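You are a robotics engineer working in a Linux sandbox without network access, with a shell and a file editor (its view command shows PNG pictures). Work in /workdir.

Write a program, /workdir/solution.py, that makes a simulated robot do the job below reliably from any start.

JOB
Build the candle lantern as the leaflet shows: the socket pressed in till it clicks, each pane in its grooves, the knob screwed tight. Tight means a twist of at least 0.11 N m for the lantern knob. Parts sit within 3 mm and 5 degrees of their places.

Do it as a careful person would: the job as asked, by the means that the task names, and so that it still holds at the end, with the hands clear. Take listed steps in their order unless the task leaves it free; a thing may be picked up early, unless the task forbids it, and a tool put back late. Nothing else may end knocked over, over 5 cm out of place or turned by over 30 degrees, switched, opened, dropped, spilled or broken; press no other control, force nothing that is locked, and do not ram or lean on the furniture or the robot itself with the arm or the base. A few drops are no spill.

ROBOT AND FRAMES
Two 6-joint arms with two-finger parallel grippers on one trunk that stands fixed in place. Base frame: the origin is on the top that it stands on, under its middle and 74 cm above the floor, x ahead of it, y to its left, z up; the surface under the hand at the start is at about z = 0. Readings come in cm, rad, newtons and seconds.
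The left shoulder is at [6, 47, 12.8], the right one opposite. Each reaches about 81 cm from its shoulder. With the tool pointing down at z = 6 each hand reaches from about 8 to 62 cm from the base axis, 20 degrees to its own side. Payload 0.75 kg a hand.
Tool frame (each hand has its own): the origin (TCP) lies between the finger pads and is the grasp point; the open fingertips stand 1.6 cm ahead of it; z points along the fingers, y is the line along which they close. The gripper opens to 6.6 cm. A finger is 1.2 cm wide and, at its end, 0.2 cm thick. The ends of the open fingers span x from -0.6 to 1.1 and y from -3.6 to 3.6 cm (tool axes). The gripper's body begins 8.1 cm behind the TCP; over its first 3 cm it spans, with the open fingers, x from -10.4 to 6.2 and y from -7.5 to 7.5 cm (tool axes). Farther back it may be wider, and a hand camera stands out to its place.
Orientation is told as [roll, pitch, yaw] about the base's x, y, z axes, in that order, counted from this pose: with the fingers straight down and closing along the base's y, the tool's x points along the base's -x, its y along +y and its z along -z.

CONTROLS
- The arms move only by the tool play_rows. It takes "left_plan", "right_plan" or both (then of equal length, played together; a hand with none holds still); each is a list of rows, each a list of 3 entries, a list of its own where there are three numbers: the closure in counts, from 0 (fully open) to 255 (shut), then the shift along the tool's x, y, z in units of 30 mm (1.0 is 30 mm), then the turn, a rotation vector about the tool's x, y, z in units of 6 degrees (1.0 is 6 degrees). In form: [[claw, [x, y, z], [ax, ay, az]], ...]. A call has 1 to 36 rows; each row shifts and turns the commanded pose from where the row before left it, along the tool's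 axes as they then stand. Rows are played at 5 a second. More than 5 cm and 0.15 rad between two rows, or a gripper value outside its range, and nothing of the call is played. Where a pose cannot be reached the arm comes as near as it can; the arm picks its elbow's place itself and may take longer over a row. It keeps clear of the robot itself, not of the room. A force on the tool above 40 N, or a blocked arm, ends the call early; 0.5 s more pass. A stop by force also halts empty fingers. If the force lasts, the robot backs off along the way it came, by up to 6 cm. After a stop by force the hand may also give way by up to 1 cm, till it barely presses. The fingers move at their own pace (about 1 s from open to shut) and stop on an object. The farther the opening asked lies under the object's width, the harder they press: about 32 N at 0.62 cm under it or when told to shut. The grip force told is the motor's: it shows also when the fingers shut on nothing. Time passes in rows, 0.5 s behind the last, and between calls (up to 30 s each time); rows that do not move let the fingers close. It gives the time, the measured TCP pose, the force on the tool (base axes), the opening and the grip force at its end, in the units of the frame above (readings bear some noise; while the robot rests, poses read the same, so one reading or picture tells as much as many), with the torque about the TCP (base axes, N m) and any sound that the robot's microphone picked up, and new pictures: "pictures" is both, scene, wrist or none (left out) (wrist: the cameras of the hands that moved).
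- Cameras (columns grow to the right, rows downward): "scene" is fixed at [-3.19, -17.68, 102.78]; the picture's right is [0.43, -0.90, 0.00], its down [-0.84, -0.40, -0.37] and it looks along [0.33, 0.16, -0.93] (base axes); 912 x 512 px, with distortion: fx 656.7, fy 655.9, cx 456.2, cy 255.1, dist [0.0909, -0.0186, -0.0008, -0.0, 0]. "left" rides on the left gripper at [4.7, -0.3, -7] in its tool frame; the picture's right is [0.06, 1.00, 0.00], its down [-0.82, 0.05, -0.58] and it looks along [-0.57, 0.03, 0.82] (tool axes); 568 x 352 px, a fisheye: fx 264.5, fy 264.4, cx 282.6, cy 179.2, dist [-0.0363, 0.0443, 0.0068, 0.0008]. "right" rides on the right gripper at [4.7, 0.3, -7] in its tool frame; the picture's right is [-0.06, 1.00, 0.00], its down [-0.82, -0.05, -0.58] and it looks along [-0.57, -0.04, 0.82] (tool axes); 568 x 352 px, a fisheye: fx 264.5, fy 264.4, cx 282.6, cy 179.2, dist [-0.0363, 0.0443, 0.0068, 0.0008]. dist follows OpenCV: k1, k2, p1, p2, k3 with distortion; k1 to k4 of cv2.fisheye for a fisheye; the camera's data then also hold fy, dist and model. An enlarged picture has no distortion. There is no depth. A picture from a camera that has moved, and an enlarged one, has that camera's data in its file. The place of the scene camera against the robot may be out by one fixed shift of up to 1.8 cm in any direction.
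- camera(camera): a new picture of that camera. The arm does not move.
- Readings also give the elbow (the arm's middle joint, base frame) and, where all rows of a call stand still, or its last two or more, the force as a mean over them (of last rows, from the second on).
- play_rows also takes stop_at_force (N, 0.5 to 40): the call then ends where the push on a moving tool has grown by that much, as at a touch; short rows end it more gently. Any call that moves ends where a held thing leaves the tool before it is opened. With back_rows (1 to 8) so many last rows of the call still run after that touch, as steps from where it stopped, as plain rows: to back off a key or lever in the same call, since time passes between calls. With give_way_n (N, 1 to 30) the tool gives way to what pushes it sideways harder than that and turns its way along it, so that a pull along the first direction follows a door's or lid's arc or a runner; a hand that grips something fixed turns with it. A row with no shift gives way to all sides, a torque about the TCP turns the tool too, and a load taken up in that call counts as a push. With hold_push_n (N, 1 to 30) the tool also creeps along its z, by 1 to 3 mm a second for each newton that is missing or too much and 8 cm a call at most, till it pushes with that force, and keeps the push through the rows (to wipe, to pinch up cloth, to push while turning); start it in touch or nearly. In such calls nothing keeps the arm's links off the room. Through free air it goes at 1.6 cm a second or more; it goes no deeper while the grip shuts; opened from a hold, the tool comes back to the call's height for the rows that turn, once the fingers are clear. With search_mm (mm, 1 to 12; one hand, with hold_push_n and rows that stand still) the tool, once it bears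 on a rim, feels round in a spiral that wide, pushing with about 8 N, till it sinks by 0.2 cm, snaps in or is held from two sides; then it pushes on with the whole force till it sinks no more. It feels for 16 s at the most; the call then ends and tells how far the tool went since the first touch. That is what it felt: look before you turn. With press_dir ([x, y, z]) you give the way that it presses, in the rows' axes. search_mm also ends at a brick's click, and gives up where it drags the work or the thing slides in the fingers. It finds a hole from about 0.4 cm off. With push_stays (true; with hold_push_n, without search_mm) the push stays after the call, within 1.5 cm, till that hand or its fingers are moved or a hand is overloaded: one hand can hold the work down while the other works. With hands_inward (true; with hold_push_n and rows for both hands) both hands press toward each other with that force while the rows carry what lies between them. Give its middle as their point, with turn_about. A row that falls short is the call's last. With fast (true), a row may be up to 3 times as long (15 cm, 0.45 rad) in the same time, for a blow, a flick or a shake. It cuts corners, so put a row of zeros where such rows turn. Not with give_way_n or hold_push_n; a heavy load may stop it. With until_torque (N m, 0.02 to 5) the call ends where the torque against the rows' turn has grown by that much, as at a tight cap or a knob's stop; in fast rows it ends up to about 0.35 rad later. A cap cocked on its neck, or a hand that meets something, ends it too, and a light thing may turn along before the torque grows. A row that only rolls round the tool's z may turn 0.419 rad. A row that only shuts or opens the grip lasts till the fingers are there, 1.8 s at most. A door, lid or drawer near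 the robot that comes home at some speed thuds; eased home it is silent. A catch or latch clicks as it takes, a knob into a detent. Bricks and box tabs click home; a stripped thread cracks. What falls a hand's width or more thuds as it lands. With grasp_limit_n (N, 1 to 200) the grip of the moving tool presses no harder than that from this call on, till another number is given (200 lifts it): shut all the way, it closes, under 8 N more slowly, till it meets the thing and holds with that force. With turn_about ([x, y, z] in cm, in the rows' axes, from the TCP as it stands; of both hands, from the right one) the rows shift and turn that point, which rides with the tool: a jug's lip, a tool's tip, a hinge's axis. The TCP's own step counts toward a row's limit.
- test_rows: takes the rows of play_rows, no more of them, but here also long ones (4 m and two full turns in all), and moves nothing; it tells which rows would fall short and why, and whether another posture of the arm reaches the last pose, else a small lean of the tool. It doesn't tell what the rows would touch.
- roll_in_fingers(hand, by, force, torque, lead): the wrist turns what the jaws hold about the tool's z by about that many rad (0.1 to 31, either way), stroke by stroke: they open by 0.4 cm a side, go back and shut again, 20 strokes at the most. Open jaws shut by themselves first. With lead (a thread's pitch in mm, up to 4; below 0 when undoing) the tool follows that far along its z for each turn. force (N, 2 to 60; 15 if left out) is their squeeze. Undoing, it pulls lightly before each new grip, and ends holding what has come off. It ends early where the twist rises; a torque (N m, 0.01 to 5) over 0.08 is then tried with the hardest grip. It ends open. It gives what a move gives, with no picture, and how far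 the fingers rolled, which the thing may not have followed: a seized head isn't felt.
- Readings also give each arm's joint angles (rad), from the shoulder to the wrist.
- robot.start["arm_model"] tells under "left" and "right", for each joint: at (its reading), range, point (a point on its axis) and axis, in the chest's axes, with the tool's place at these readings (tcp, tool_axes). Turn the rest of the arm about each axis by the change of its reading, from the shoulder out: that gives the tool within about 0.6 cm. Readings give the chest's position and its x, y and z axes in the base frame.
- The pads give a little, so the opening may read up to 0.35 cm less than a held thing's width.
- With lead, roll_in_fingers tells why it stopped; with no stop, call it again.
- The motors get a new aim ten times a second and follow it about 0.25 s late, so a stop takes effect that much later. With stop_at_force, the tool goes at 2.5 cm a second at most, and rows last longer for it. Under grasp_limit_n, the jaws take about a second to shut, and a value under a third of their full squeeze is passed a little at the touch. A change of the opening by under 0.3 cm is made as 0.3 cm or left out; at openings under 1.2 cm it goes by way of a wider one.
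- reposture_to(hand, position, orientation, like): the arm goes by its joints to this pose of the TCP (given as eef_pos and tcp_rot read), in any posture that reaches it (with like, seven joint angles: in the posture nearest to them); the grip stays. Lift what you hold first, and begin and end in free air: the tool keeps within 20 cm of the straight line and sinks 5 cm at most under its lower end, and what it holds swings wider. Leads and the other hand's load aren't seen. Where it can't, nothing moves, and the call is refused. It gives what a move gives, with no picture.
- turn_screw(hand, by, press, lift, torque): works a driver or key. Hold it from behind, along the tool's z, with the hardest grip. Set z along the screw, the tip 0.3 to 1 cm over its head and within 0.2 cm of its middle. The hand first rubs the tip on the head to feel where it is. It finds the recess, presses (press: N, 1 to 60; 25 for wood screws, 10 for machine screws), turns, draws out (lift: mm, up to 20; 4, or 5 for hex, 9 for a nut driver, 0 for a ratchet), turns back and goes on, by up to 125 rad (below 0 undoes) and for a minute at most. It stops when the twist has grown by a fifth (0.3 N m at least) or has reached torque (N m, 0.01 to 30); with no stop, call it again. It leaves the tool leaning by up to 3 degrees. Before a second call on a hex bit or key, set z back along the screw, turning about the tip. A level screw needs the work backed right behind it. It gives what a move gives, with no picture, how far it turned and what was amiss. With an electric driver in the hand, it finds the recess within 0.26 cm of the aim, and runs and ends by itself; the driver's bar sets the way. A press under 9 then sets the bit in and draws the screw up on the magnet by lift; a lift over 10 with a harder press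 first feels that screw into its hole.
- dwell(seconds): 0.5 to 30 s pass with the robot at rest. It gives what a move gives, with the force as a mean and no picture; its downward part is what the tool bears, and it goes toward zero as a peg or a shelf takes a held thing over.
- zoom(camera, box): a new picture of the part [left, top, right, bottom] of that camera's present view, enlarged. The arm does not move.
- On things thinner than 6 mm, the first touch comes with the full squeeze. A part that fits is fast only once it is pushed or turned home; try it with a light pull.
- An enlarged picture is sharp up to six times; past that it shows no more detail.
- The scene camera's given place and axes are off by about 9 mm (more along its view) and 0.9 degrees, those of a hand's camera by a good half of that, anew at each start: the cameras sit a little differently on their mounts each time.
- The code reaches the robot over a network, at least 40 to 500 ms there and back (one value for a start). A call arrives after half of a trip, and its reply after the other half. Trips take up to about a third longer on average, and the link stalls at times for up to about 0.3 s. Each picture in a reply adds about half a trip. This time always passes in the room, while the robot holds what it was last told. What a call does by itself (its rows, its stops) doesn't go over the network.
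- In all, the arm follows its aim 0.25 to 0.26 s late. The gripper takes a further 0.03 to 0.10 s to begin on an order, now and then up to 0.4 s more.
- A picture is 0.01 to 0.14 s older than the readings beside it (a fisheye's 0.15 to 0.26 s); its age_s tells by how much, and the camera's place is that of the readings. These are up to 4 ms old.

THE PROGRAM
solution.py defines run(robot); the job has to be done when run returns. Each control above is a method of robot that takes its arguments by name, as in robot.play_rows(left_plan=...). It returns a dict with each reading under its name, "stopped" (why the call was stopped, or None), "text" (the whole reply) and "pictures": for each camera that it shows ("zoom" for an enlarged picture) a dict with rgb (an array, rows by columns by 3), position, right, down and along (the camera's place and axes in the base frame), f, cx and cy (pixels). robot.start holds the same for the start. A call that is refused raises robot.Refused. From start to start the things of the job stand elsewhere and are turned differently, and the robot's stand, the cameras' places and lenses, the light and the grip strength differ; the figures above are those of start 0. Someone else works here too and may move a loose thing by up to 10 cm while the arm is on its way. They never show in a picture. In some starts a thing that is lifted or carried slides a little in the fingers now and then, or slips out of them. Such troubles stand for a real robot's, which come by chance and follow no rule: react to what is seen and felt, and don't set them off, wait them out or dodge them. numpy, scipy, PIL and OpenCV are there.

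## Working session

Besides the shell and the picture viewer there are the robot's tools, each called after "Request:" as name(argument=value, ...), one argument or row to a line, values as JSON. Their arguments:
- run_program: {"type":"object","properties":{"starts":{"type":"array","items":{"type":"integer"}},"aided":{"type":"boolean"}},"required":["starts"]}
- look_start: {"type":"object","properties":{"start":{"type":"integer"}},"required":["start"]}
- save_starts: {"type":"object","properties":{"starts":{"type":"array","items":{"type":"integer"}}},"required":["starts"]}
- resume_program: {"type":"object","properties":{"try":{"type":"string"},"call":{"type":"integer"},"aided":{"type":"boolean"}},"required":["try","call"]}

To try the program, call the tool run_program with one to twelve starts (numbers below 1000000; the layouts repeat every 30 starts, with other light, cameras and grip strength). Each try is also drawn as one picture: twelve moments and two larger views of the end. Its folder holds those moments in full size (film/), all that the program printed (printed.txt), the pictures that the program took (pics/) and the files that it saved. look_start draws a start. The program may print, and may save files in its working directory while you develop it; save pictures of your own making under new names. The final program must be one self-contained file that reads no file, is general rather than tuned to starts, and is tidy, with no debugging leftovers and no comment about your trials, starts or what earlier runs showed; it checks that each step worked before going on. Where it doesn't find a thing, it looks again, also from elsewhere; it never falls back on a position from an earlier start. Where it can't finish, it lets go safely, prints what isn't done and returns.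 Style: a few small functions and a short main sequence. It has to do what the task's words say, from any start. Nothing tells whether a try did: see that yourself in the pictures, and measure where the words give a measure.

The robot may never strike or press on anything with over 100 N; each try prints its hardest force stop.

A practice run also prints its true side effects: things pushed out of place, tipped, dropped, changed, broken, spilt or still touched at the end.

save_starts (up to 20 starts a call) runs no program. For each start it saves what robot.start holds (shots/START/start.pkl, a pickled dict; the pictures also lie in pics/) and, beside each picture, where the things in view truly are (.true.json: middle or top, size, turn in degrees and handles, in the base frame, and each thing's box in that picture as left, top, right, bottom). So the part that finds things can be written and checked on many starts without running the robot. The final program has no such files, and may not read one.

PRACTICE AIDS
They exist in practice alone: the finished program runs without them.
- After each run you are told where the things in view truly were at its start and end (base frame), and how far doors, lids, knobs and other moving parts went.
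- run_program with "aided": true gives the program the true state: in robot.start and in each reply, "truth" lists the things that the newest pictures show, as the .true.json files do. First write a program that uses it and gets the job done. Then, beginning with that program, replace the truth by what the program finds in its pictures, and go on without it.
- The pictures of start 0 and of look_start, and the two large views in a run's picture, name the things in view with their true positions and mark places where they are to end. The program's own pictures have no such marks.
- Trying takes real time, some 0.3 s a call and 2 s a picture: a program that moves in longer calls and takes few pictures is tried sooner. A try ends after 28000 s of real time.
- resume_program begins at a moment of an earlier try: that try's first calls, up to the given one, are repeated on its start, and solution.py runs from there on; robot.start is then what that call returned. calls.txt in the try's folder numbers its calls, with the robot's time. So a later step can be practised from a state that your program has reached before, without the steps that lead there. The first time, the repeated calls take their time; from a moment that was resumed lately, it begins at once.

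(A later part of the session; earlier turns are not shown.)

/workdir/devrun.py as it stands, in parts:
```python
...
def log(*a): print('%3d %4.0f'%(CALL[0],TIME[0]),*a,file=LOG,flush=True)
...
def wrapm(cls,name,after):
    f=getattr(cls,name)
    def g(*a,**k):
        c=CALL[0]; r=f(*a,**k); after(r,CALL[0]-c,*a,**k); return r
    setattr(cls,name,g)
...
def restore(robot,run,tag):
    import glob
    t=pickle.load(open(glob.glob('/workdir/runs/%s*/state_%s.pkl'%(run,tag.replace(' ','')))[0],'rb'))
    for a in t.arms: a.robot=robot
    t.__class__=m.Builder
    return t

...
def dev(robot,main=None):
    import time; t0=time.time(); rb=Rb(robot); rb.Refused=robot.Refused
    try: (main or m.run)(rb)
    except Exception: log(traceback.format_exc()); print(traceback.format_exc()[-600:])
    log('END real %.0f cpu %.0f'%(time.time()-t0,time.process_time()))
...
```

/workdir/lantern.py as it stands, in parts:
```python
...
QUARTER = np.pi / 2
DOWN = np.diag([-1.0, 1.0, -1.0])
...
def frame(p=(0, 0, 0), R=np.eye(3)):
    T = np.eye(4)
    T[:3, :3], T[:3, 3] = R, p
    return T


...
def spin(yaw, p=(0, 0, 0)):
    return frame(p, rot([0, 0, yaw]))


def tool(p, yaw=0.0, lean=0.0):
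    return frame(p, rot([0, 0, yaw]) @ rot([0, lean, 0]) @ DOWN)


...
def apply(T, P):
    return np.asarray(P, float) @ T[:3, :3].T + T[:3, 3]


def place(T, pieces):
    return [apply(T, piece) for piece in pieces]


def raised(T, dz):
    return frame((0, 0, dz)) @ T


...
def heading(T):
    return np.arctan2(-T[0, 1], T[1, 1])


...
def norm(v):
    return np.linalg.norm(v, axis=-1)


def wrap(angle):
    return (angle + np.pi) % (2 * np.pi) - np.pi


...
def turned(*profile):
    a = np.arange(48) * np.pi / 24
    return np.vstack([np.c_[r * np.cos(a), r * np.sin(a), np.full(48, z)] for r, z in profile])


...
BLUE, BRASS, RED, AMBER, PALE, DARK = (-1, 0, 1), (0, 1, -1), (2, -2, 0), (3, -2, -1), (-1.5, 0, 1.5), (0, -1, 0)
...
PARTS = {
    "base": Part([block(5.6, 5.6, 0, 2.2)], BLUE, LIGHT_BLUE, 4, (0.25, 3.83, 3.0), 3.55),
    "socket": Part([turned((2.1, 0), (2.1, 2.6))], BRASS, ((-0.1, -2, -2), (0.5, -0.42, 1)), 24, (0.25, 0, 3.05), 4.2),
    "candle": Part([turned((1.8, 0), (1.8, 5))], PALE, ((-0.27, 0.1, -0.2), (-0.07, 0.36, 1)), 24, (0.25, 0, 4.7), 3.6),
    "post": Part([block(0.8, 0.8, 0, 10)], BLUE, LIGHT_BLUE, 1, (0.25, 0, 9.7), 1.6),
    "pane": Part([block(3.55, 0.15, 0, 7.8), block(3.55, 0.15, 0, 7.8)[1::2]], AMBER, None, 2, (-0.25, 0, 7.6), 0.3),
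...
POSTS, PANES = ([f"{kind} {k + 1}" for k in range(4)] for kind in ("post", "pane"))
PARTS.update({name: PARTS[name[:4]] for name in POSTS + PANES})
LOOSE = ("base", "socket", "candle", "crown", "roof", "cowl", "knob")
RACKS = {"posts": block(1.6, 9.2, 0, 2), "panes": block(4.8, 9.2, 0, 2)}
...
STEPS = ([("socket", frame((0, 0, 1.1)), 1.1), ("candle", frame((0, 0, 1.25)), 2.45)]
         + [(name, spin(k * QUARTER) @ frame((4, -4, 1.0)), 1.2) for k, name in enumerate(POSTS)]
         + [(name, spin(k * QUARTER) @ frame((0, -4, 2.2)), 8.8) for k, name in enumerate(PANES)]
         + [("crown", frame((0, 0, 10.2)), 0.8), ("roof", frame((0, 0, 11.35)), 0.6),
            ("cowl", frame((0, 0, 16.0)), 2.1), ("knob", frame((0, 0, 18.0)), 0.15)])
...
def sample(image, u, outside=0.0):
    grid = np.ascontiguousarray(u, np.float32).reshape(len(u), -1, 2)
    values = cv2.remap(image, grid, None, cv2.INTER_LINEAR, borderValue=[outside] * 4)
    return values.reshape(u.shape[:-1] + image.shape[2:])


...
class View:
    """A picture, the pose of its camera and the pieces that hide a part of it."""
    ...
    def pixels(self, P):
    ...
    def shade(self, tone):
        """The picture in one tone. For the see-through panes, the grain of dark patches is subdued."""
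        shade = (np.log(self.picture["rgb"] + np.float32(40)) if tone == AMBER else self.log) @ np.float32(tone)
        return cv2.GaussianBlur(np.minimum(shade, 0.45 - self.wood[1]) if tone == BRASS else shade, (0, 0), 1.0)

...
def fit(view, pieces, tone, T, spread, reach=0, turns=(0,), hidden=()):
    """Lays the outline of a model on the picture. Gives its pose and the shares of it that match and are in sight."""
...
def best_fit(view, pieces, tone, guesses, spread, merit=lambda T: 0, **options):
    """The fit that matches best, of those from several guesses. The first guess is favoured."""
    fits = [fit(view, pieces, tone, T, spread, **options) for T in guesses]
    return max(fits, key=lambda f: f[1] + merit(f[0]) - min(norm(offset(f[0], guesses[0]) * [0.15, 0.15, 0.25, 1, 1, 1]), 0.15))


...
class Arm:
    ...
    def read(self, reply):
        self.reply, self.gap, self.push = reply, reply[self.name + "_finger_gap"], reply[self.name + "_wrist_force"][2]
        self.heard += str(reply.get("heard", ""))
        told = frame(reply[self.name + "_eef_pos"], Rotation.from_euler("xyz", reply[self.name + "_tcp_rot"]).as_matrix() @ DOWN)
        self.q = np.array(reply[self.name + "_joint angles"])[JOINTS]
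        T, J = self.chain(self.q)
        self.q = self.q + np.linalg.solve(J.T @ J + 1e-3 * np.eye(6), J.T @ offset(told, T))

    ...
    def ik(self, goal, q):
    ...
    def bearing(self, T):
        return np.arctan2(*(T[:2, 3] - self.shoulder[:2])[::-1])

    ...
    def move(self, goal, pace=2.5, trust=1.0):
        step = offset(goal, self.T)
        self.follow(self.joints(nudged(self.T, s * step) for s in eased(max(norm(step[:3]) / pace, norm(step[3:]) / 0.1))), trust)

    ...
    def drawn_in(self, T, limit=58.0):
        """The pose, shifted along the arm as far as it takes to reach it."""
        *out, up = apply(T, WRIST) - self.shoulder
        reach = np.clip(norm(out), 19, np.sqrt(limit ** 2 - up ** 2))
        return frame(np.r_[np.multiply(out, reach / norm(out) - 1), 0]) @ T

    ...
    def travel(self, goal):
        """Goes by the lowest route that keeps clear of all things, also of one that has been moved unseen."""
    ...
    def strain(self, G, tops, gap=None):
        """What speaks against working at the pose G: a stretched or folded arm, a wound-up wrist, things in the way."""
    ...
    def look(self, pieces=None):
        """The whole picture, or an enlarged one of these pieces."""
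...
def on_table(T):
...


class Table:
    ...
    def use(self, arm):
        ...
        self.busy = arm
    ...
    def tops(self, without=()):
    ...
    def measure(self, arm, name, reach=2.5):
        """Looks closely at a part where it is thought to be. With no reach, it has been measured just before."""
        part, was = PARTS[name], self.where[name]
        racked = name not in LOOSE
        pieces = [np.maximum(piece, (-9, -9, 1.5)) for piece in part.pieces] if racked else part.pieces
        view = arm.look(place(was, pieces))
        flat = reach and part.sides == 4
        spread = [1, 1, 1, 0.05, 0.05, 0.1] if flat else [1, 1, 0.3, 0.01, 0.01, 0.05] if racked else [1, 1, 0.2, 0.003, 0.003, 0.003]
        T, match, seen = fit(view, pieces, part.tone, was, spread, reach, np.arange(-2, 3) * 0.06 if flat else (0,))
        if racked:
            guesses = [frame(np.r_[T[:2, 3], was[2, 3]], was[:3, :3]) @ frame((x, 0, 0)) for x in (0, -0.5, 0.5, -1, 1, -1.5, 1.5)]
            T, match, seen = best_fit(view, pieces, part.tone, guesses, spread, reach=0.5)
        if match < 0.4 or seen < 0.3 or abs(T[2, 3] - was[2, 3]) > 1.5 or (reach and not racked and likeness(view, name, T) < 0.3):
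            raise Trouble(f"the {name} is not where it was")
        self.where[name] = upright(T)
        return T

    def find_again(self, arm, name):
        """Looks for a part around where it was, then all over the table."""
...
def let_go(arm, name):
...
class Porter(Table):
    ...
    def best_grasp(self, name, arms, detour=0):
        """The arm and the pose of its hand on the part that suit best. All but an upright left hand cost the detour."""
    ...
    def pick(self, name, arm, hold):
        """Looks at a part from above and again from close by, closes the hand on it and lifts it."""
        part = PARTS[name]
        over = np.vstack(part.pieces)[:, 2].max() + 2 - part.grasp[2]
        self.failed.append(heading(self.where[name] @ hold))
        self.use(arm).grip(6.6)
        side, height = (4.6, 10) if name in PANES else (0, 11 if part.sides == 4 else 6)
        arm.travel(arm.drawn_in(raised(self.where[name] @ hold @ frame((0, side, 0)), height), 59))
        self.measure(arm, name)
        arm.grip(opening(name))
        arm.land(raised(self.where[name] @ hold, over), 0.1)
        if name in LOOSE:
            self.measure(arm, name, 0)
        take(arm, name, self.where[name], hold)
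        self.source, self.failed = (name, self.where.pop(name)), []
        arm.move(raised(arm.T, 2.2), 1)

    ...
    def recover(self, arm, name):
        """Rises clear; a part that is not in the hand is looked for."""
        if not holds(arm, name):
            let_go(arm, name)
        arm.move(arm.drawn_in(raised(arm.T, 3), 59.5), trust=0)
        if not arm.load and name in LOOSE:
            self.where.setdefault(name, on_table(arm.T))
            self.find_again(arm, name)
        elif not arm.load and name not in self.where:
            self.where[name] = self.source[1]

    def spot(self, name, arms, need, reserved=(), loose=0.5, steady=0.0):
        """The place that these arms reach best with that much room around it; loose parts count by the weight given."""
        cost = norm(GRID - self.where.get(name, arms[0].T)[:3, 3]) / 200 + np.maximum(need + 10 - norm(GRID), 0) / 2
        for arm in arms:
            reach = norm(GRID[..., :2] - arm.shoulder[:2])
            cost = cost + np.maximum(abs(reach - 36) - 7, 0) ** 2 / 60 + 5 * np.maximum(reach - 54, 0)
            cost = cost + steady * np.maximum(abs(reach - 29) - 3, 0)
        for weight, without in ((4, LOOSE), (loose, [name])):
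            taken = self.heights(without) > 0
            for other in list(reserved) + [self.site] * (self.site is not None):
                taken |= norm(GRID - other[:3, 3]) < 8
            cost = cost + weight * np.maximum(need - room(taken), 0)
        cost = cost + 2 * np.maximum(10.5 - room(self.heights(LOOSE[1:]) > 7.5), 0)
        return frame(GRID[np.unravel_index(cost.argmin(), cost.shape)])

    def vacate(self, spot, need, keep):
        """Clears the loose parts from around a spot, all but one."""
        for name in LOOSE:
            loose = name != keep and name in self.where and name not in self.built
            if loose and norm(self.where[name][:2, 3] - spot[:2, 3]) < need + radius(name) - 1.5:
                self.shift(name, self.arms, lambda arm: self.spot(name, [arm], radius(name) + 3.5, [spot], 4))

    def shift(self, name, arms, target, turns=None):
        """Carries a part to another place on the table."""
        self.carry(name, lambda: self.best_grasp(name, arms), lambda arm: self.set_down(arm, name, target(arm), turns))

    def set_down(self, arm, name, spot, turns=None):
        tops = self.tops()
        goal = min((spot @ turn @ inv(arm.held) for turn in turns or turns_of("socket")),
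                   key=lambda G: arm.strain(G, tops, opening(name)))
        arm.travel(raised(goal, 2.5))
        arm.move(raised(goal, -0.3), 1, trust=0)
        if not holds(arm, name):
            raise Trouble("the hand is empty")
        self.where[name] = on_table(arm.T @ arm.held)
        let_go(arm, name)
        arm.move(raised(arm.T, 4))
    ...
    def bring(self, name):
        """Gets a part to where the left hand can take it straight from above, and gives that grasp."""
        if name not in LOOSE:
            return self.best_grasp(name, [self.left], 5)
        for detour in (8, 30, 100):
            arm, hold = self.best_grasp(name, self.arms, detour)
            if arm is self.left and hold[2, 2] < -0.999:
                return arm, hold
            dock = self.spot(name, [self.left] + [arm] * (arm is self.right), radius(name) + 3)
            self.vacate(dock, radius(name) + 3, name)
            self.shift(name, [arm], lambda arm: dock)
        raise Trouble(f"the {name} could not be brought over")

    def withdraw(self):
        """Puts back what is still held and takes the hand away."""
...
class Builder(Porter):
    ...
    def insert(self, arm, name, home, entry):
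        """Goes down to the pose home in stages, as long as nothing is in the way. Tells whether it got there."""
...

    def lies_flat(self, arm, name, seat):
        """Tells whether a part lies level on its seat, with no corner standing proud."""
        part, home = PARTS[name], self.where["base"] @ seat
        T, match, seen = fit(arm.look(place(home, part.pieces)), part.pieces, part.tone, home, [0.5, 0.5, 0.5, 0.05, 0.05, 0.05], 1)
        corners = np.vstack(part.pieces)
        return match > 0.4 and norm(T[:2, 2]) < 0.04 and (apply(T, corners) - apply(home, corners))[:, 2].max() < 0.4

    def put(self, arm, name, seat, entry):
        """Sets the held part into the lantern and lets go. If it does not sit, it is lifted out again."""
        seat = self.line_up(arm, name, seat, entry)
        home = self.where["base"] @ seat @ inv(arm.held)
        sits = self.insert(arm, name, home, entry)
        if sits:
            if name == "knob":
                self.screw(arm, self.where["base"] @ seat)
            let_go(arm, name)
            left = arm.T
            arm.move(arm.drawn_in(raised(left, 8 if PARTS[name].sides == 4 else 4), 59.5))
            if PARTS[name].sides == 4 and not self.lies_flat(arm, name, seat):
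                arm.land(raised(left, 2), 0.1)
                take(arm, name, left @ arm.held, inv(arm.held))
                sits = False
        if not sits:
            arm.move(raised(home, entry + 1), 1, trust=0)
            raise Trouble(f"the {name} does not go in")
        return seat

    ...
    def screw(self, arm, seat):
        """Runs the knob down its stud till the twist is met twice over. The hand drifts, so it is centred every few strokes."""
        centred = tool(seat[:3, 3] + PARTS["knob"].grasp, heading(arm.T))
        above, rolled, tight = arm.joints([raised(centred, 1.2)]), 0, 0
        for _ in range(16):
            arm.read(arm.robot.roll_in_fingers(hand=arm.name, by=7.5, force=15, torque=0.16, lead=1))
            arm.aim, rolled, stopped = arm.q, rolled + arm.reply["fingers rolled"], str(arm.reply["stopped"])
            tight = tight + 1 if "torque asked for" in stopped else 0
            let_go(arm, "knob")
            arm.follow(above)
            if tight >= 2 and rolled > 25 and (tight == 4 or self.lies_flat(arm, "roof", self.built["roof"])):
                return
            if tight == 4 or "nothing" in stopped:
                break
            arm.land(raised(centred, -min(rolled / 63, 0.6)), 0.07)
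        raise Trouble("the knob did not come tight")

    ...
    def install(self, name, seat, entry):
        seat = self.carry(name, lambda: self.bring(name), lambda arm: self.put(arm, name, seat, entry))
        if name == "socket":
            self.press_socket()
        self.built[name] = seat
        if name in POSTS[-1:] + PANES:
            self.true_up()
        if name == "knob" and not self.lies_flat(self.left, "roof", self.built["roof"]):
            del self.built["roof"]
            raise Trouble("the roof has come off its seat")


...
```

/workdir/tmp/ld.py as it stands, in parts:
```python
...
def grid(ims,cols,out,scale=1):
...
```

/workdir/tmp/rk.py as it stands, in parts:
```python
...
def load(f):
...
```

View /workdir/tmp/a.png

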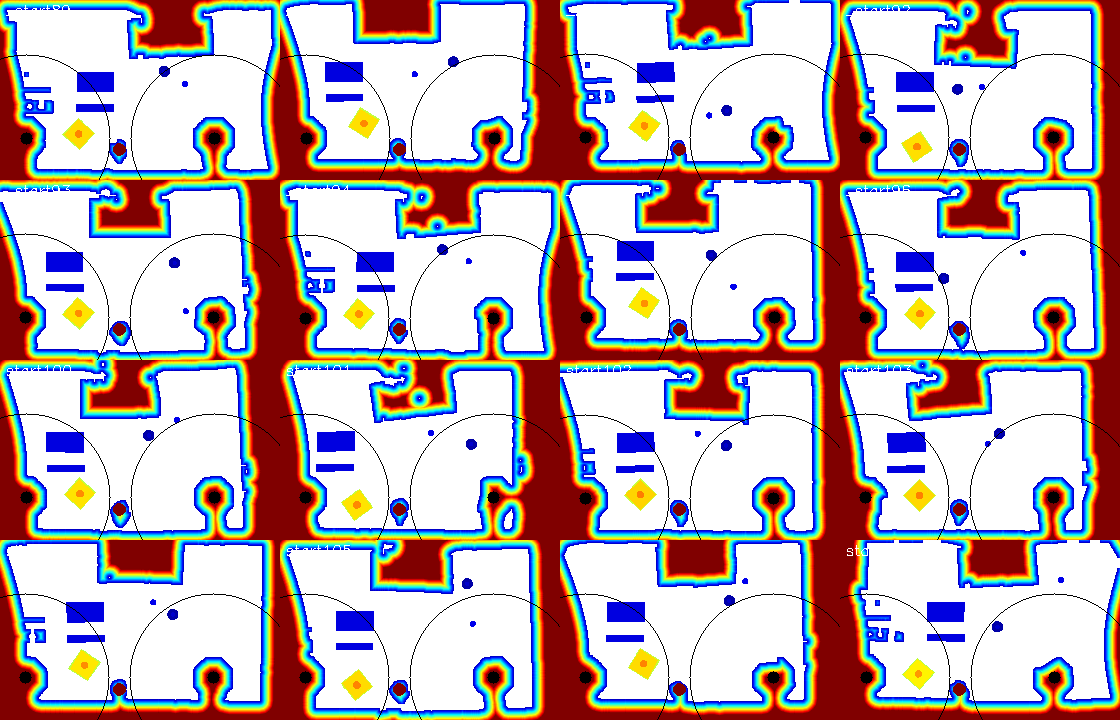

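View /workdir/runs/049_start102/film.png

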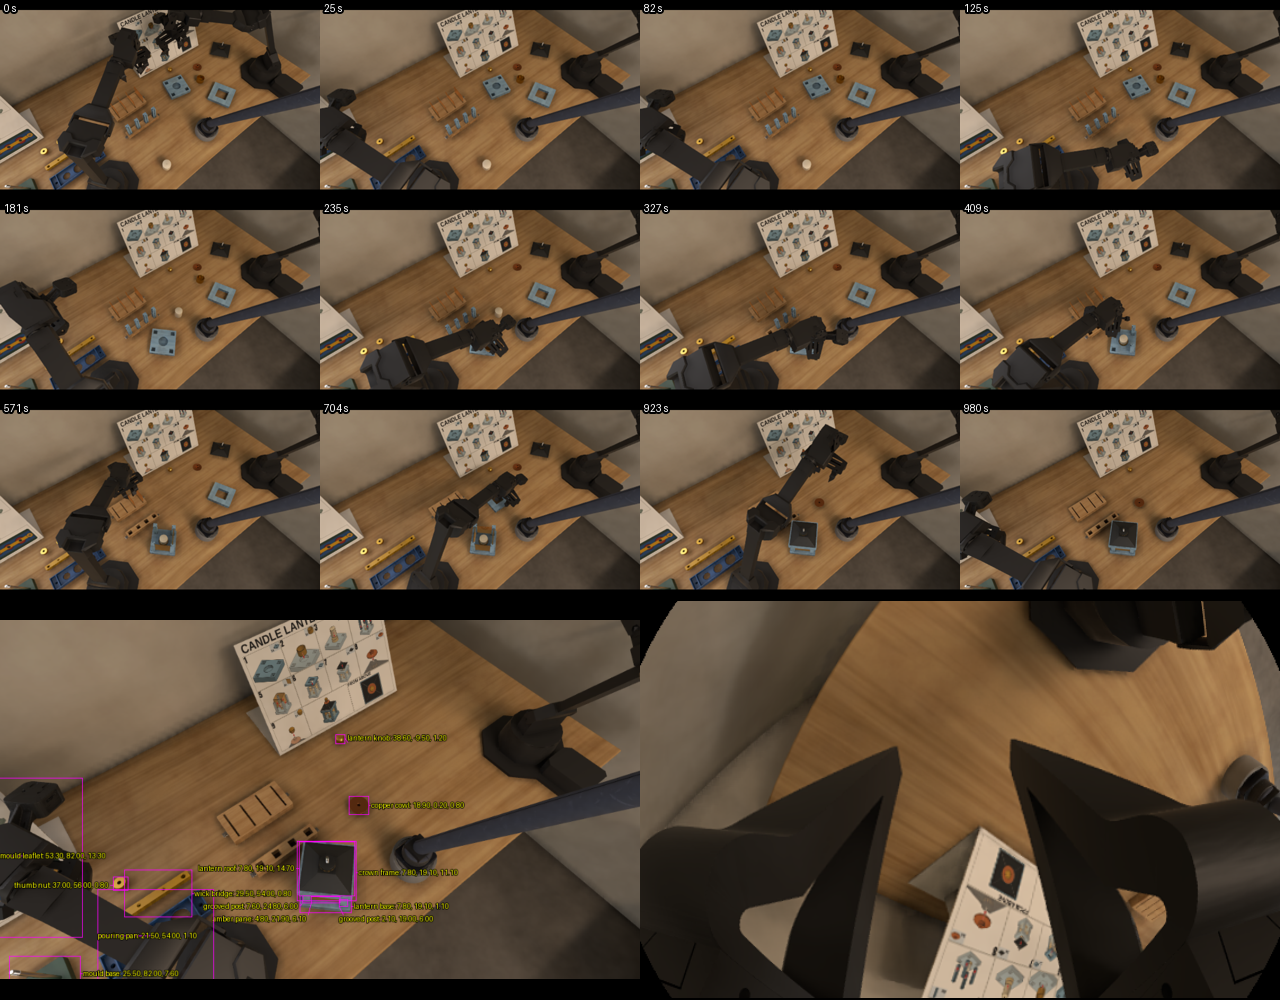

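```bash
cd /workdir; cat > tmp/cw.py <<'E'
import sys,glob,pickle,re; sys.path.insert(0,'/workdir')
import lantern as m, numpy as np, cv2
out=[]
for d in sorted(glob.glob('/workdir/runs/04[0-9]*')):
    try: L=open(d+'/log.txt').read()
    except: continue
    for n in re.findall(r'fit#(\d+) measure cowl',L):
        who,nm,call,pic,png,cam,hid,pieces,tone,T,spread,a,k,G=pickle.load(open(d+'/ov/%03d.pkl'%int(n),'rb'))
        if not a[0]: continue
        pic['rgb']=cv2.imdecode(png,1); v=m.View(pic,cam,hid)
        r=[m.fit(v,pieces,tone,m.raised(m.on_table(T),z),[1,1,0.5,0.003,0.003,0.003],2.5) for z in (0,1.5)]
        G,match,seen=max(r,key=lambda f:f[1])
        g=cv2.GaussianBlur(v.log[...,0],(0,0),1.2); mag=np.hypot(*np.gradient(g))
        e=np.median(np.max([m.sample(mag,v.pixels(m.apply(G,m.turned((rr,1.6))))[:,None])[:,0] for rr in (.65,.7,.75,.8,.85,.9)],axis=0))
        out.append((G[2,3],d[14:],n,match,seen,e,r[0][1],r[1][1]))
out.sort()
print(len(out))
for o in out[:4]+out[-34:]: print('%.2f %s #%s match %.2f seen %.2f edge %.4f  %.2f %.2f'%o)
e=np.array([o[5] for o in out if o[0]<1.1]); print(np.percentile(e,[0,5,50,100]))
E
python tmp/cw.py
```

```text
102
-0.18 045_start78 #117 match 0.85 seen 1.00 edge 0.1013  0.85 0.83
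-0.11 049_start127 #115 match 0.83 seen 1.00 edge 0.1079  0.82 0.83
-0.07 048_start95 #119 match 0.86 seen 1.00 edge 0.0972  0.85 0.86
-0.05 045_start87 #109 match 0.84 seen 1.00 edge 0.1000  0.84 0.82
0.48 048_start89 #114 match 0.89 seen 1.00 edge 0.1054  0.89 0.89
0.50 049_start106 #115 match 0.83 seen 1.00 edge 0.0816  0.83 0.82
0.50 040_start76 #90 match 0.90 seen 1.00 edge 0.0860  0.90 0.89
0.53 040_start77 #96 match 0.84 seen 0.97 edge 0.0914  0.84 0.83
0.69 049_start102 #113 match 0.89 seen 1.00 edge 0.1076  0.88 0.89
0.69 040_start72 #96 match 0.85 seen 1.00 edge 0.0879  0.84 0.85
1.06 045_start78 #124 match 0.97 seen 0.54 edge 0.0082  0.97 0.97
1.07 045_start78 #128 match 0.96 seen 0.60 edge 0.0077  0.96 0.96
1.07 045_start78 #130 match 0.93 seen 0.63 edge 0.0096  0.93 0.93
1.07 045_start78 #126 match 0.96 seen 0.55 edge 0.0092  0.95 0.96
1.08 045_start78 #123 match 0.97 seen 0.54 edge 0.0078  0.97 0.97
1.09 045_start78 #127 match 0.96 seen 0.54 edge 0.0074  0.96 0.96
1.09 045_start78 #134 match 0.93 seen 0.60 edge 0.0101  0.93 0.93
1.10 045_start78 #132 match 0.95 seen 0.61 edge 0.0084  0.95 0.94
1.10 045_start78 #121 match 0.94 seen 0.61 edge 0.0089  0.94 0.94
1.21 047_start78 #13 match 0.95 seen 1.00 edge 0.0083  0.94 0.95
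1.24 047_start78 #11 match 0.91 seen 1.00 edge 0.0079  0.90 0.91
1.24 047_start78 #9 match 0.95 seen 1.00 edge 0.0081  0.95 0.95
1.24 047_start78 #15 match 0.93 seen 1.00 edge 0.0086  0.93 0.93
1.24 047_start78 #17 match 0.93 seen 1.00 edge 0.0087  0.93 0.93
1.26 047_start78 #1 match 0.94 seen 1.00 edge 0.0079  0.94 0.92
1.26 047_start78 #19 match 0.91 seen 1.00 edge 0.0088  0.91 0.90
1.27 047_start78 #3 match 0.92 seen 1.00 edge 0.0091  0.91 0.92
1.27 047_start78 #5 match 0.92 seen 1.00 edge 0.0088  0.91 0.92
1.27 047_start78 #7 match 0.91 seen 1.00 edge 0.0088  0.91 0.90
1.86 049_start102 #120 match 0.93 seen 1.00 edge 0.0051  0.93 0.91
1.90 049_start102 #115 match 0.93 seen 1.00 edge 0.0059  0.59 0.93
1.91 049_start102 #118 match 0.94 seen 1.00 edge 0.0055  0.94 0.91
1.92 049_start102 #116 match 0.93 seen 1.00 edge 0.0055  0.90 0.93
1.93 049_start102 #117 match 0.88 seen 1.00 edge 0.0053  0.87 0.88
1.93 049_start102 #122 match 0.92 seen 1.00 edge 0.0049  0.92 0.92
1.94 049_start102 #119 match 0.92 seen 1.00 edge 0.0047  0.92 0.92
1.95 049_start102 #121 match 0.85 seen 1.00 edge 0.0052  0.85 0.85
1.96 049_start102 #123 match 0.93 seen 1.00 edge 0.0056  0.60 0.93
[0.0073831  0.00922842 0.09914133 0.13582876]
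```

```bash
cd /workdir; cat > tmp/sw.py <<'E'
import sys,glob,pickle; sys.path.insert(0,'/workdir')
import lantern as m, numpy as np
np.set_printoptions(precision=2,suppress=True,linewidth=200)
t=pickle.load(open('runs/049_start102/state_cowl.pkl','rb')); a=t.right
for r in (29,36,43):
  for roll in (-1.57,-1.2,-0.8,0,0.8,1.2,1.57):
    b=0.5; p=np.r_[a.shoulder[:2]+r*np.array([np.cos(b),np.sin(b)]),0]
    q=a.q; 
    q=a.ik(m.tool(p+(0,0,20),b,0),q)
    for s in np.linspace(0,roll,6): q=a.ik(m.tool(p+(0,0,15),b+s,0),q)
    Q=[]
    for h,l in [(9,l) for l in np.linspace(0,.7,5)]+[(2.2,.7)]+[(9,l) for l in np.linspace(.7,-1.3,21)]+[(5.5,-1.3)]:
        q=a.ik(m.tool(p+(0,0,h),b+roll,l),q)
        if q is None: break
        Q.append(q)
    Q=np.array(Q); print(r,roll,len(Q),'pick',Q[5] if len(Q)>5 else None,'end',Q[-1],'minpitch %.2f'%abs(Q[:,4]).min(),'step %.2f'%abs(np.diff(Q,axis=0)).max())
ex=[]
for d in sorted(glob.glob('/workdir/runs/04[589]*')):
    try: t=pickle.load(open(d+'/state_cowl.pkl','rb'))
    except Exception as e: continue
    s=t.spot('cowl',[t.right],18,loose=4); tops=t.tops(['cowl'])
    print(d[-8:],s[:2,3],'reach %.0f room %.0f'%(m.norm(s[:2,3]-t.right.shoulder[:2]),m.norm(tops[:,:2]-s[:2,3]).min()),end=' | ')
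E
python tmp/sw.py
```

```text
29 -1.57 28 pick [0.07 0.21 2.26 0.74 1.09 0.7 ] end [ 1.07  0.46  2.11 -0.91  1.59  2.69] minpitch 1.04 step 0.21
29 -1.2 28 pick [0.14 0.3  2.1  0.56 1.26 0.57] end [ 1.17  0.35  2.35 -1.15  1.41  2.74] minpitch 0.98 step 0.19
29 -0.8 28 pick [0.24 0.38 1.95 0.38 1.41 0.41] end [ 1.21  0.24  2.62 -1.51  1.26  2.87] minpitch 0.79 step 0.19
29 0 21 pick [0.48 0.45 1.82 0.03 1.54 0.01] end [ 0.49 -0.46  2.7   0.06  0.17 -0.  ] minpitch 0.17 step 0.19
29 0.8 28 pick [ 0.72  0.38  1.94 -0.33  1.41 -0.4 ] end [-0.21  0.24  2.66  1.6   1.26 -2.87] minpitch 0.79 step 0.19
29 1.2 28 pick [ 0.82  0.3   2.07 -0.5   1.27 -0.57] end [-0.19  0.35  2.4   1.21  1.4  -2.74] minpitch 0.98 step 0.19
29 1.57 28 pick [ 0.89  0.21  2.23 -0.68  1.1  -0.7 ] end [-0.1   0.46  2.15  0.96  1.58 -2.69] minpitch 1.04 step 0.21
36 -1.57 28 pick [0.15 0.36 2.   0.75 1.14 0.82] end [ 0.98  0.58  1.86 -0.99  1.62  2.55] minpitch 1.08 step 0.19
36 -1.2 28 pick [0.2  0.46 1.81 0.58 1.34 0.67] end [ 1.04  0.45  2.13 -1.24  1.4   2.61] minpitch 1.00 step 0.17
36 -0.8 28 pick [0.28 0.55 1.64 0.4  1.53 0.48] end [ 1.04  0.32  2.42 -1.63  1.2   2.75] minpitch 0.76 step 0.18
36 0 21 pick [0.48 0.64 1.48 0.03 1.7  0.01] end [ 0.5  -0.2   2.48  0.05  0.13  0.01] minpitch 0.13 step 0.21
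36 0.8 28 pick [ 0.69  0.55  1.62 -0.34  1.53 -0.47] end [-0.04  0.32  2.46  1.73  1.2  -2.75] minpitch 0.75 step 0.18
36 1.2 28 pick [ 0.77  0.46  1.79 -0.51  1.35 -0.66] end [-0.06  0.45  2.18  1.32  1.39 -2.61] minpitch 0.99 step 0.17
36 1.57 28 pick [ 0.82  0.36  1.97 -0.68  1.15 -0.81] end [-0.    0.58  1.9   1.05  1.61 -2.55] minpitch 1.08 step 0.19
43 -1.57 28 pick [0.2  0.53 1.7  0.75 1.21 0.94] end [ 0.91  0.72  1.56 -1.05  1.66  2.39] minpitch 1.17 step 0.19
43 -1.2 28 pick [0.24 0.64 1.48 0.59 1.46 0.78] end [ 0.95  0.57  1.88 -1.29  1.38  2.46] minpitch 1.05 step 0.16
43 -0.8 28 pick [0.31 0.76 1.25 0.42 1.69 0.57] end [ 0.93  0.43  2.19 -1.69  1.13  2.62] minpitch 0.76 step 0.17
43 0 21 pick [0.49 0.88 1.02 0.03 1.92 0.01] end [0.5  0.01 2.24 0.05 0.16 0.01] minpitch 0.16 step 0.23
43 0.8 28 pick [ 0.66  0.76  1.24 -0.36  1.69 -0.56] end [ 0.08  0.43  2.23  1.79  1.14 -2.62] minpitch 0.76 step 0.18
43 1.2 28 pick [ 0.73  0.64  1.45 -0.52  1.47 -0.77] end [ 0.04  0.57  1.93  1.37  1.38 -2.47] minpitch 1.04 step 0.17
43 1.57 28 pick [ 0.78  0.53  1.67 -0.67  1.22 -0.94] end [ 0.07  0.72  1.6   1.12  1.64 -2.39] minpitch 1.17 step 0.19Traceback (most recent call last):
  File "/workdir/tmp/sw.py", line 21, in <module>
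    s=t.spot('cowl',[t.right],18,loose=4); tops=t.tops(['cowl'])
      ^^^^^^
AttributeError: 'Table' object has no attribute 'spot'
```

```bash
cd /workdir; python - <<'E'
s=open('lantern.py').read()
def rep(a,b,n=1):
    global s
    assert s.count(a)==n,(a,s.count(a))
    s=s.replace(a,b)
rep('''PARTS.update({name: PARTS[name[:4]] for name in POSTS + PANES})
''','''RACKED, UPTURNED = POSTS + PANES, "upturned cowl"
PARTS.update({name: PARTS[name[:4]] for name in RACKED})
PARTS[UPTURNED] = PARTS["cowl"]._replace(pieces=place(frame((0, 0, 1.6), DOWN), PARTS["cowl"].pieces), width=5.0)
''')
rep('racked = name not in LOOSE','racked = name in RACKED')
rep('''        if name in LOOSE:
            self.measure(arm, name, 0)''','''        if name not in RACKED:
            self.measure(arm, name, 0)''')
rep('''        if name not in LOOSE:
            return self.best_grasp(name, [self.left], 5)''','''        if name in RACKED:
            return self.best_grasp(name, [self.left], 5)''')
rep('''            self.find_again(arm, name)
        elif not arm.load and name not in self.where:
            self.where[name] = self.source[1]
''','''            self.find_again(arm, name)
            if name == "cowl":
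                self.right_cowl()
        elif not arm.load and name not in self.where:
            self.where[name] = self.source[1]

    def upturned(self):
        """Tells from close above whether the cowl shows its flat underside instead of its neck."""
        (arm, hold), pieces, was = self.best_grasp("cowl", self.arms), PARTS["cowl"].pieces, self.where["cowl"]
        self.use(arm).travel(arm.drawn_in(raised(was @ hold, 7), 59))
        view = arm.look(place(was, pieces))
        T, match, _ = best_fit(view, pieces, RED, [was, raised(was, 1.5)], [1, 1, 0.5, 0.003, 0.003, 0.003], reach=2.5)
        slope = np.hypot(*np.gradient(view.shade(DARK)))
        neck = np.max([sample(slope, view.pixels(apply(T, turned((r, 1.6))))) for r in np.arange(0.65, 0.9, 0.05)], axis=0)
        return match > 0.5 and np.median(neck) < 0.04

    def turn_over(self):
        """Takes the upturned cowl to where the right hand has room, and there swings it over by its rim."""
        arm, hold = self.best_grasp(UPTURNED, [self.right])
        if arm.strain(self.where[UPTURNED] @ hold, self.tops([UPTURNED]), 6.6) > 15:
            self.pick(UPTURNED, *self.best_grasp(UPTURNED, self.arms))
            self.set_down(self.busy, UPTURNED, self.spot(UPTURNED, self.arms, 7, loose=4))
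        self.pick(UPTURNED, *self.best_grasp(UPTURNED, [arm]))
        self.set_down(arm, UPTURNED, self.spot(UPTURNED, [arm], 18, loose=4))
        was, tops = self.where[UPTURNED], self.tops([UPTURNED])
        stand = max((spin(arm.bearing(was) + side * QUARTER, was[:3, 3]) for side in (-1, 1)),
                    key=lambda T: norm(tops - apply(T, (-14, 0, 0))).min())
        self.where[UPTURNED] = stand
        self.pick(UPTURNED, arm, tool((0, 0, 1.55), 0, 0.7) @ frame((-0.25, 0, -0.8)))
        for height, lean in ((9, 0.3), (9, -1.3), (5.6, -1.3)):
            arm.move(stand @ tool((0, 0, height), 0, lean))
        let_go(arm, UPTURNED)
        arm.move(raised(arm.T, 6))

    def right_cowl(self):
        """A cowl that has fallen may have come to stand on its neck."""
        for _ in range(5):
            if not self.upturned():
                return
            self.where[UPTURNED] = self.where.pop("cowl")
            try:
                self.turn_over()
            except Trouble as trouble:
                print(f"{UPTURNED}: {trouble}")
                let_go(self.busy, UPTURNED)
                self.busy.move(self.busy.drawn_in(raised(self.busy.T, 3), 59.5), trust=0)
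            self.where["cowl"] = self.where.pop(UPTURNED, on_table(self.busy.T))
            self.find_again(self.busy, "cowl")
''')
rep('''    def lies_flat(self, arm, name, seat):
        """Tells whether a part lies level on its seat, with no corner standing proud."""
        part, home = PARTS[name], self.where["base"] @ seat
        T, match, seen = fit(arm.look(place(home, part.pieces)), part.pieces, part.tone, home, [0.5, 0.5, 0.5, 0.05, 0.05, 0.05], 1)
        corners = np.vstack(part.pieces)
''','''    def lies_flat(self, arm, name, seat, turns=(0,)):
        """Tells whether a part lies level on its seat, with no corner standing proud."""
        part, home = PARTS[name], self.where["base"] @ seat
        view = arm.look([piece for turn in turns for piece in place(home @ spin(turn), part.pieces)])
        T, match, seen = fit(view, part.pieces, part.tone, home, [0.5, 0.5, 0.5, 0.05, 0.05, 0.05], 1.5, turns)
        corners = np.vstack(part.pieces)
''')
rep('''    def put(self, arm, name, seat, entry):''','''    def roof_sits(self):
        """The whole lantern may turn on the table as the knob comes tight."""
        return self.lies_flat(self.left, "roof", self.built["roof"], np.arange(-8, 8) * QUARTER / 16)

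    def put(self, arm, name, seat, entry):''')
rep('''(tight == 4 or self.lies_flat(arm, "roof", self.built["roof"]))''','''(tight == 4 or self.roof_sits())''')
rep('''not self.lies_flat(self.left, "roof", self.built["roof"]):''','''not self.roof_sits():''')
open('lantern.py','w').write(s)
E
sed -i 's/wrapm(m.Builder,.lies_flat.,lambda r,n,s,arm,name,seat: /wrapm(m.Builder,"lies_flat",lambda r,n,s,arm,name,*a: /' devrun.py
cat >> devrun.py <<'E'
wrapm(m.Porter,'upturned',lambda r,n,s: log('UPTURNED',r))
E
cat > tmp/cw2.py <<'E'
import sys,glob,pickle,re; sys.path.insert(0,'/workdir')
import lantern as m, numpy as np, cv2
from lantern import *
def ld(d,n):
    who,nm,call,pic,png,cam,hid,pieces,tone,T,spread,a,k,G=pickle.load(open(d+'/ov/%03d.pkl'%int(n),'rb'))
    pic['rgb']=cv2.imdecode(png,1); return m.View(pic,cam,hid),pieces,tone,T,a,G
up=[];dn=[]
for d in sorted(glob.glob('/workdir/runs/04[0-9]*')):
    try: L=open(d+'/log.txt').read()
    except: continue
    for n in re.findall(r'fit#(\d+) measure cowl',L):
        view,pieces,tone,T,a,G=ld(d,n)
        if not a[0]: continue
        was=on_table(T)
        T, match, _ = best_fit(view, pieces, RED, [was, raised(was, 1.5)], [1, 1, 0.5, 0.003, 0.003, 0.003], reach=2.5)
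        slope = np.hypot(*np.gradient(view.shade(DARK)))
        neck = np.max([sample(slope, view.pixels(apply(T, turned((r, 1.6))))) for r in np.arange(0.65, 0.9, 0.05)], axis=0)
        (dn if T[2,3]>.9 else up).append((np.median(neck),match))
print(np.percentile(up,[0,5,50,100],axis=0),np.percentile(dn,[0,50,100],axis=0))
for d in sorted(glob.glob('/workdir/runs/04[89]*')):
    L=open(d+'/log.txt').read(); o=[]
    for n in re.findall(r'fit#(\d+) lies_flat roof',L)[1:]:
        view,pieces,tone,home,a,G=ld(d,n)
        T,match,seen=fit(view,pieces,tone,home,[0.5, 0.5, 0.5, 0.05, 0.05, 0.05], 1.5, np.arange(-8, 8) * QUARTER / 16)
        c=np.vstack(pieces); o.append('m%.2f t%.3f h%.2f y%.0f'%(match,norm(T[:2,2]),(apply(T,c)-apply(home,c))[:,2].max(),np.degrees(wrap(heading(T)-heading(home)))))
    print(d[-8:],' | '.join(o))
E
python tmp/cw2.py
```

```text
[[0.02395843 0.74639314]
 [0.05352186 0.80116956]
 [0.08690333 0.86169045]
 [0.14512706 0.9425577 ]] [[0.00713071 0.85358988]
 [0.01684191 0.93266616]
 [0.02186444 0.97266025]]
_start89 m1.00 t0.003 h0.03 y-0 | m1.00 t0.003 h0.04 y-0
_start90 m0.99 t0.001 h-0.02 y0 | m0.99 t0.002 h0.00 y0
_start91 m1.00 t0.001 h0.00 y-0 | m1.00 t0.004 h-0.01 y-0
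_start92 m1.00 t0.002 h0.00 y-2 | m1.00 t0.005 h-0.02 y-2
_start93 m0.99 t0.006 h0.05 y-0 | m1.00 t0.006 h0.04 y-0
_start94 m1.00 t0.004 h0.00 y-6 | m1.00 t0.004 h-0.01 y-6
_start95 m0.99 t0.002 h-0.00 y1 | m1.00 t0.003 h0.03 y1
_start96 m1.00 t0.004 h0.02 y-1 | m1.00 t0.005 h0.03 y-1
_start97 
_start98 
start100 m0.99 t0.003 h0.03 y-1 | m0.99 t0.004 h0.05 y-1
start101 m1.00 t0.002 h0.03 y-15 | m0.97 t0.001 h0.02 y-16 | m1.00 t0.003 h0.01 y-15
start102 
start103 m1.00 t0.002 h0.02 y-1 | m0.99 t0.005 h0.01 y-1
start104 m1.00 t0.002 h-0.00 y1 | m0.99 t0.003 h0.01 y1
start105 m1.00 t0.002 h0.04 y-1 | m1.00 t0.003 h0.02 y-1
start106 m0.99 t0.002 h0.00 y-2 | m0.99 t0.004 h0.01 y-2
start127 m1.00 t0.001 h0.06 y2 | m1.00 t0.004 h0.06 y2
start157 m0.93 t0.003 h0.09 y-40 | m0.92 t0.002 h0.08 y-40 | m1.00 t0.005 h0.09 y-40
_start99 m1.00 t0.001 h0.01 y-0 | m1.00 t0.003 h0.04 y-0
```

```bash
cd /workdir; sed -i 's/view.shade(DARK)/view.shade((1, 0, 0))/; /^for d in sorted(glob.glob(.\/workdir\/runs\/04\[89/,$d' tmp/cw2.py; cat >> tmp/cw2.py <<'E'
print(np.sort(np.array(up)[:,0])[:10])
E
python tmp/cw2.py
```

```text
[[0.01290892 0.74639314]
 [0.04964407 0.80116956]
 [0.08746404 0.86169045]
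 [0.13116415 0.9425577 ]] [[0.00517594 0.85358988]
 [0.00949737 0.93266616]
 [0.0120669  0.97266025]]
[0.01290892 0.03076846 0.03189176 0.04419057 0.05258058 0.05615541
 0.05938262 0.05972917 0.06308312 0.06535557]
```

```bash
cd /workdir; cat > tmp/cw2.py <<'E'
import sys,glob,pickle,re; sys.path.insert(0,'/workdir'); sys.path.insert(0,'/workdir/tmp')
import lantern as m, numpy as np, cv2
from lantern import *
from ld import grid
def ld(d,n):
    who,nm,call,pic,png,cam,hid,pieces,tone,T,spread,a,k,G=pickle.load(open(d+'/ov/%03d.pkl'%int(n),'rb'))
    pic['rgb']=cv2.imdecode(png,1); return m.View(pic,cam,hid),pieces,tone,T,a,G
R=[]
for d in sorted(glob.glob('/workdir/runs/04[0-9]*')):
    try: L=open(d+'/log.txt').read()
    except: continue
    for n in re.findall(r'fit#(\d+) measure cowl',L):
        view,pieces,tone,T,a,G=ld(d,n)
        if not a[0]: continue
        was=on_table(T)
        T, match, _ = best_fit(view, pieces, RED, [was, raised(was, 1.5)], [1, 1, 0.5, 0.003, 0.003, 0.003], reach=2.5)
        slope = np.hypot(*np.gradient(view.shade((1,0,0))))
        neck = np.max([sample(slope, view.pixels(apply(T, turned((r, 1.6))))) for r in np.arange(0.65, 0.9, 0.05)], axis=0)
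        im=view.picture['rgb'].copy()
        for u in view.pixels(apply(T,turned((.8,1.6),(2.5,0)))): cv2.circle(im,tuple(u.astype(int)),1,(0,255,0),-1)
        R.append((np.median(neck),d[-12:],n,T[2,3],match,im,np.percentile(neck,70)))
R.sort(key=lambda r:r[0]); S=[r for r in R if r[3]<.9][:6]
for r in S: print(r[:5],r[6])
print(max(r[6] for r in R if r[3]>.9))
grid([r[5] for r in S],3,'/workdir/tmp/a.png',.6)
E
python tmp/cw2.py
```

```text
(np.float32(0.012908923), '049_start105', '119', np.float64(0.22465907566064472), np.float64(0.8685499622423541)) 0.026016524
(np.float32(0.03076846), '/040_start79', '86', np.float64(0.34071501718015373), np.float64(0.8545674338974163)) 0.040142674
(np.float32(0.031891756), '/040_start75', '89', np.float64(0.291813321541828), np.float64(0.8547189915991886)) 0.049139198
(np.float32(0.044190567), '/048_start90', '109', np.float64(0.15493448410592928), np.float64(0.8994493520002853)) 0.056063294
(np.float32(0.052580576), '/045_start83', '109', np.float64(0.2271555404336859), np.float64(0.9243938404366505)) 0.07015233
(np.float32(0.056155406), '/045_start78', '115', np.float64(0.19318746556072364), np.float64(0.9425576952540938)) 0.068081215
0.014254505
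```

View /workdir/tmp/a.png

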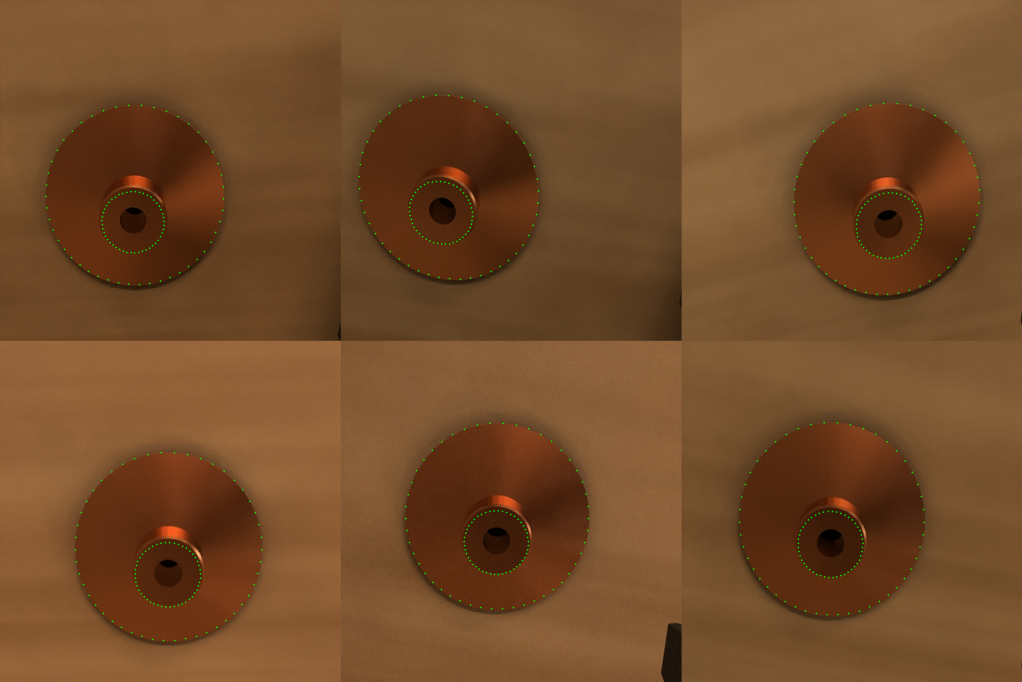

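```bash
cd /workdir; python - <<'E'
s=open('tmp/cw2.py').read()
s=s.replace("turned((r, 1.6))))) for r in np.arange(0.65, 0.9, 0.05)]","turned((r, 0))))) for r in np.arange(0.75, 1.7, 0.04)]").replace("R.append((np.median(neck)","R.append((np.percentile(neck,80)").replace("np.percentile(neck,70)","np.percentile(neck,80)")
open('tmp/cw2.py','w').write(s)
E
python tmp/cw2.py; sed -i 's/view.shade((1,0,0))/view.shade(DARK)/' tmp/cw2.py; python tmp/cw2.py
```

```text
(np.float32(0.11516781), '/040_start75', '89', np.float64(0.291813321541828), np.float64(0.8547189915991886)) 0.11516781
(np.float32(0.12403163), '/040_start74', '95', np.float64(0.21350261484021768), np.float64(0.8782914909237486)) 0.12403163
(np.float32(0.12625152), '/044_start74', '31', np.float64(0.20871487208545025), np.float64(0.8091637214802496)) 0.12625152
(np.float32(0.1265219), '/044_start74', '33', np.float64(0.16408310487091074), np.float64(0.8190464946597544)) 0.1265219
(np.float32(0.12964101), '/045_start80', '131', np.float64(0.11622870404786122), np.float64(0.8608476065822445)) 0.12964101
(np.float32(0.13148998), '/048_start90', '107', np.float64(0.19880635370628416), np.float64(0.9028931851646248)) 0.13148998
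0.016602332
(np.float32(0.13407238), '/040_start75', '89', np.float64(0.291813321541828), np.float64(0.8547189915991886)) 0.13407238
(np.float32(0.13511519), '/048_start90', '107', np.float64(0.19880635370628416), np.float64(0.9028931851646248)) 0.13511519
(np.float32(0.13751495), '/044_start74', '33', np.float64(0.16408310487091074), np.float64(0.8190464946597544)) 0.13751495
(np.float32(0.14209814), '049_start101', '109', np.float64(0.17304242480591067), np.float64(0.8612658220583641)) 0.14209814
(np.float32(0.14416184), '/045_start80', '131', np.float64(0.11622870404786122), np.float64(0.8608476065822445)) 0.14416184
(np.float32(0.14747818), '/045_start78', '117', np.float64(-0.18392891776196632), np.float64(0.8463430103479108)) 0.14747818
0.031971786
```

```bash
cd /workdir; python - <<'E'
s=open('lantern.py').read()
a=s[s.index("        slope = np.hypot(*np.gradient(view.shade(DARK)))"):s.index("    def turn_over")]
s=s.replace(a,'''        slope = np.hypot(*np.gradient(view.shade((1, 0, 0))))
        rings = [sample(slope, view.pixels(apply(T, turned((r, 0))))) for r in np.arange(0.75, 1.7, 0.04)]
        return match > 0.5 and np.percentile(np.max(rings, axis=0), 80) < 0.05

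''')
open('lantern.py','w').write(s)
E
cat > solution.py <<'E'
import sys; sys.path.insert(0, '/workdir')
from devrun import dev, restore, m
def main(robot):
    t=restore(robot,'049_start102','trouble453')
    t.recover(t.left,'cowl')
    for step in m.STEPS[-2:]: t.install(*step)
    print('built'); t.withdraw()
def run(robot): dev(robot,main)
E
```

```text
(no output)
```

Request:
resume_program(
  try="049_start102",
  call=453,
)

```text
start 102: the program ran to its end; ended at 1304 s after 150 calls; force stops 0; side effects: none; picture: runs/050_start102/film.png
truly, at the start (base frame, cm): lantern base middle [27.3, -4.8, 1.1], turned -102.0 degrees; votive candle middle [-1.2, 24.4, 2.9], turned 35.0 degrees; grooved post middle [20.5, 28.9, 5.5], turned 90.0 degrees; amber pane middle [33.5, 28.8, 4.4], turned 0.0 degrees; grooved post middle [20.5, 24.3, 5.5], turned 90.0 degrees; amber pane middle [33.5, 24.4, 4.4], turned 0.0 degrees; grooved post middle [20.5, 19.7, 5.5], turned 90.0 degrees; amber pane middle [33.5, 19.8, 4.4], turned 0.0 degrees; grooved post middle [20.5, 15.1, 5.5], turned 90.0 degrees; amber pane middle [33.5, 15.0, 4.4], turned 0.0 degrees; crown frame middle [9.3, -20.2, 0.9], turned 115.0 degrees; lantern roof middle [31.7, -42.4, 3.4], turned 125.0 degrees; copper cowl middle [30.8, -23.3, 0.8], turned 5.0 degrees; candle socket middle [23.0, -18.1, 1.3], turned -12.0 degrees; lantern knob middle [38.6, -9.5, 1.2], turned -89.0 degrees; lantern leaflet middle [53.3, -14.5, 13.3], turned -93.0 degrees
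truly, at the end (base frame, cm): lantern base middle [7.8, 19.1, 1.1], turned 46.0 degrees; grooved post middle [2.2, 19.0, 6.0], turned -45.0 degrees; amber pane middle [5.0, 21.9, 6.1], turned -135.0 degrees; grooved post middle [7.9, 13.4, 6.0], turned 46.0 degrees; grooved post middle [13.5, 19.1, 6.0], turned 136.0 degrees; amber pane middle [10.7, 16.3, 6.1], turned -135.0 degrees; grooved post middle [7.8, 24.7, 6.0], turned -135.0 degrees; crown frame middle [7.9, 19.0, 11.1], turned 46.0 degrees; lantern roof middle [7.9, 19.0, 14.7], turned -134.0 degrees; copper cowl middle [7.9, 19.0, 16.5], turned -51.0 degrees; lantern knob middle [7.9, 19.0, 18.4], turned -141.0 degrees; wick bridge middle [29.5, 54.0, 0.8], turned -90.0 degrees; pouring pan middle [21.5, 54.0, 1.1], turned -90.0 degrees; thumb nut middle [37.0, 56.0, 0.8], turned -90.0 degrees; thumb nut middle [37.0, 63.0, 0.8], turned -90.0 degrees; mould base middle [25.5, 82.0, 7.6], turned -90.0 degrees
built
```

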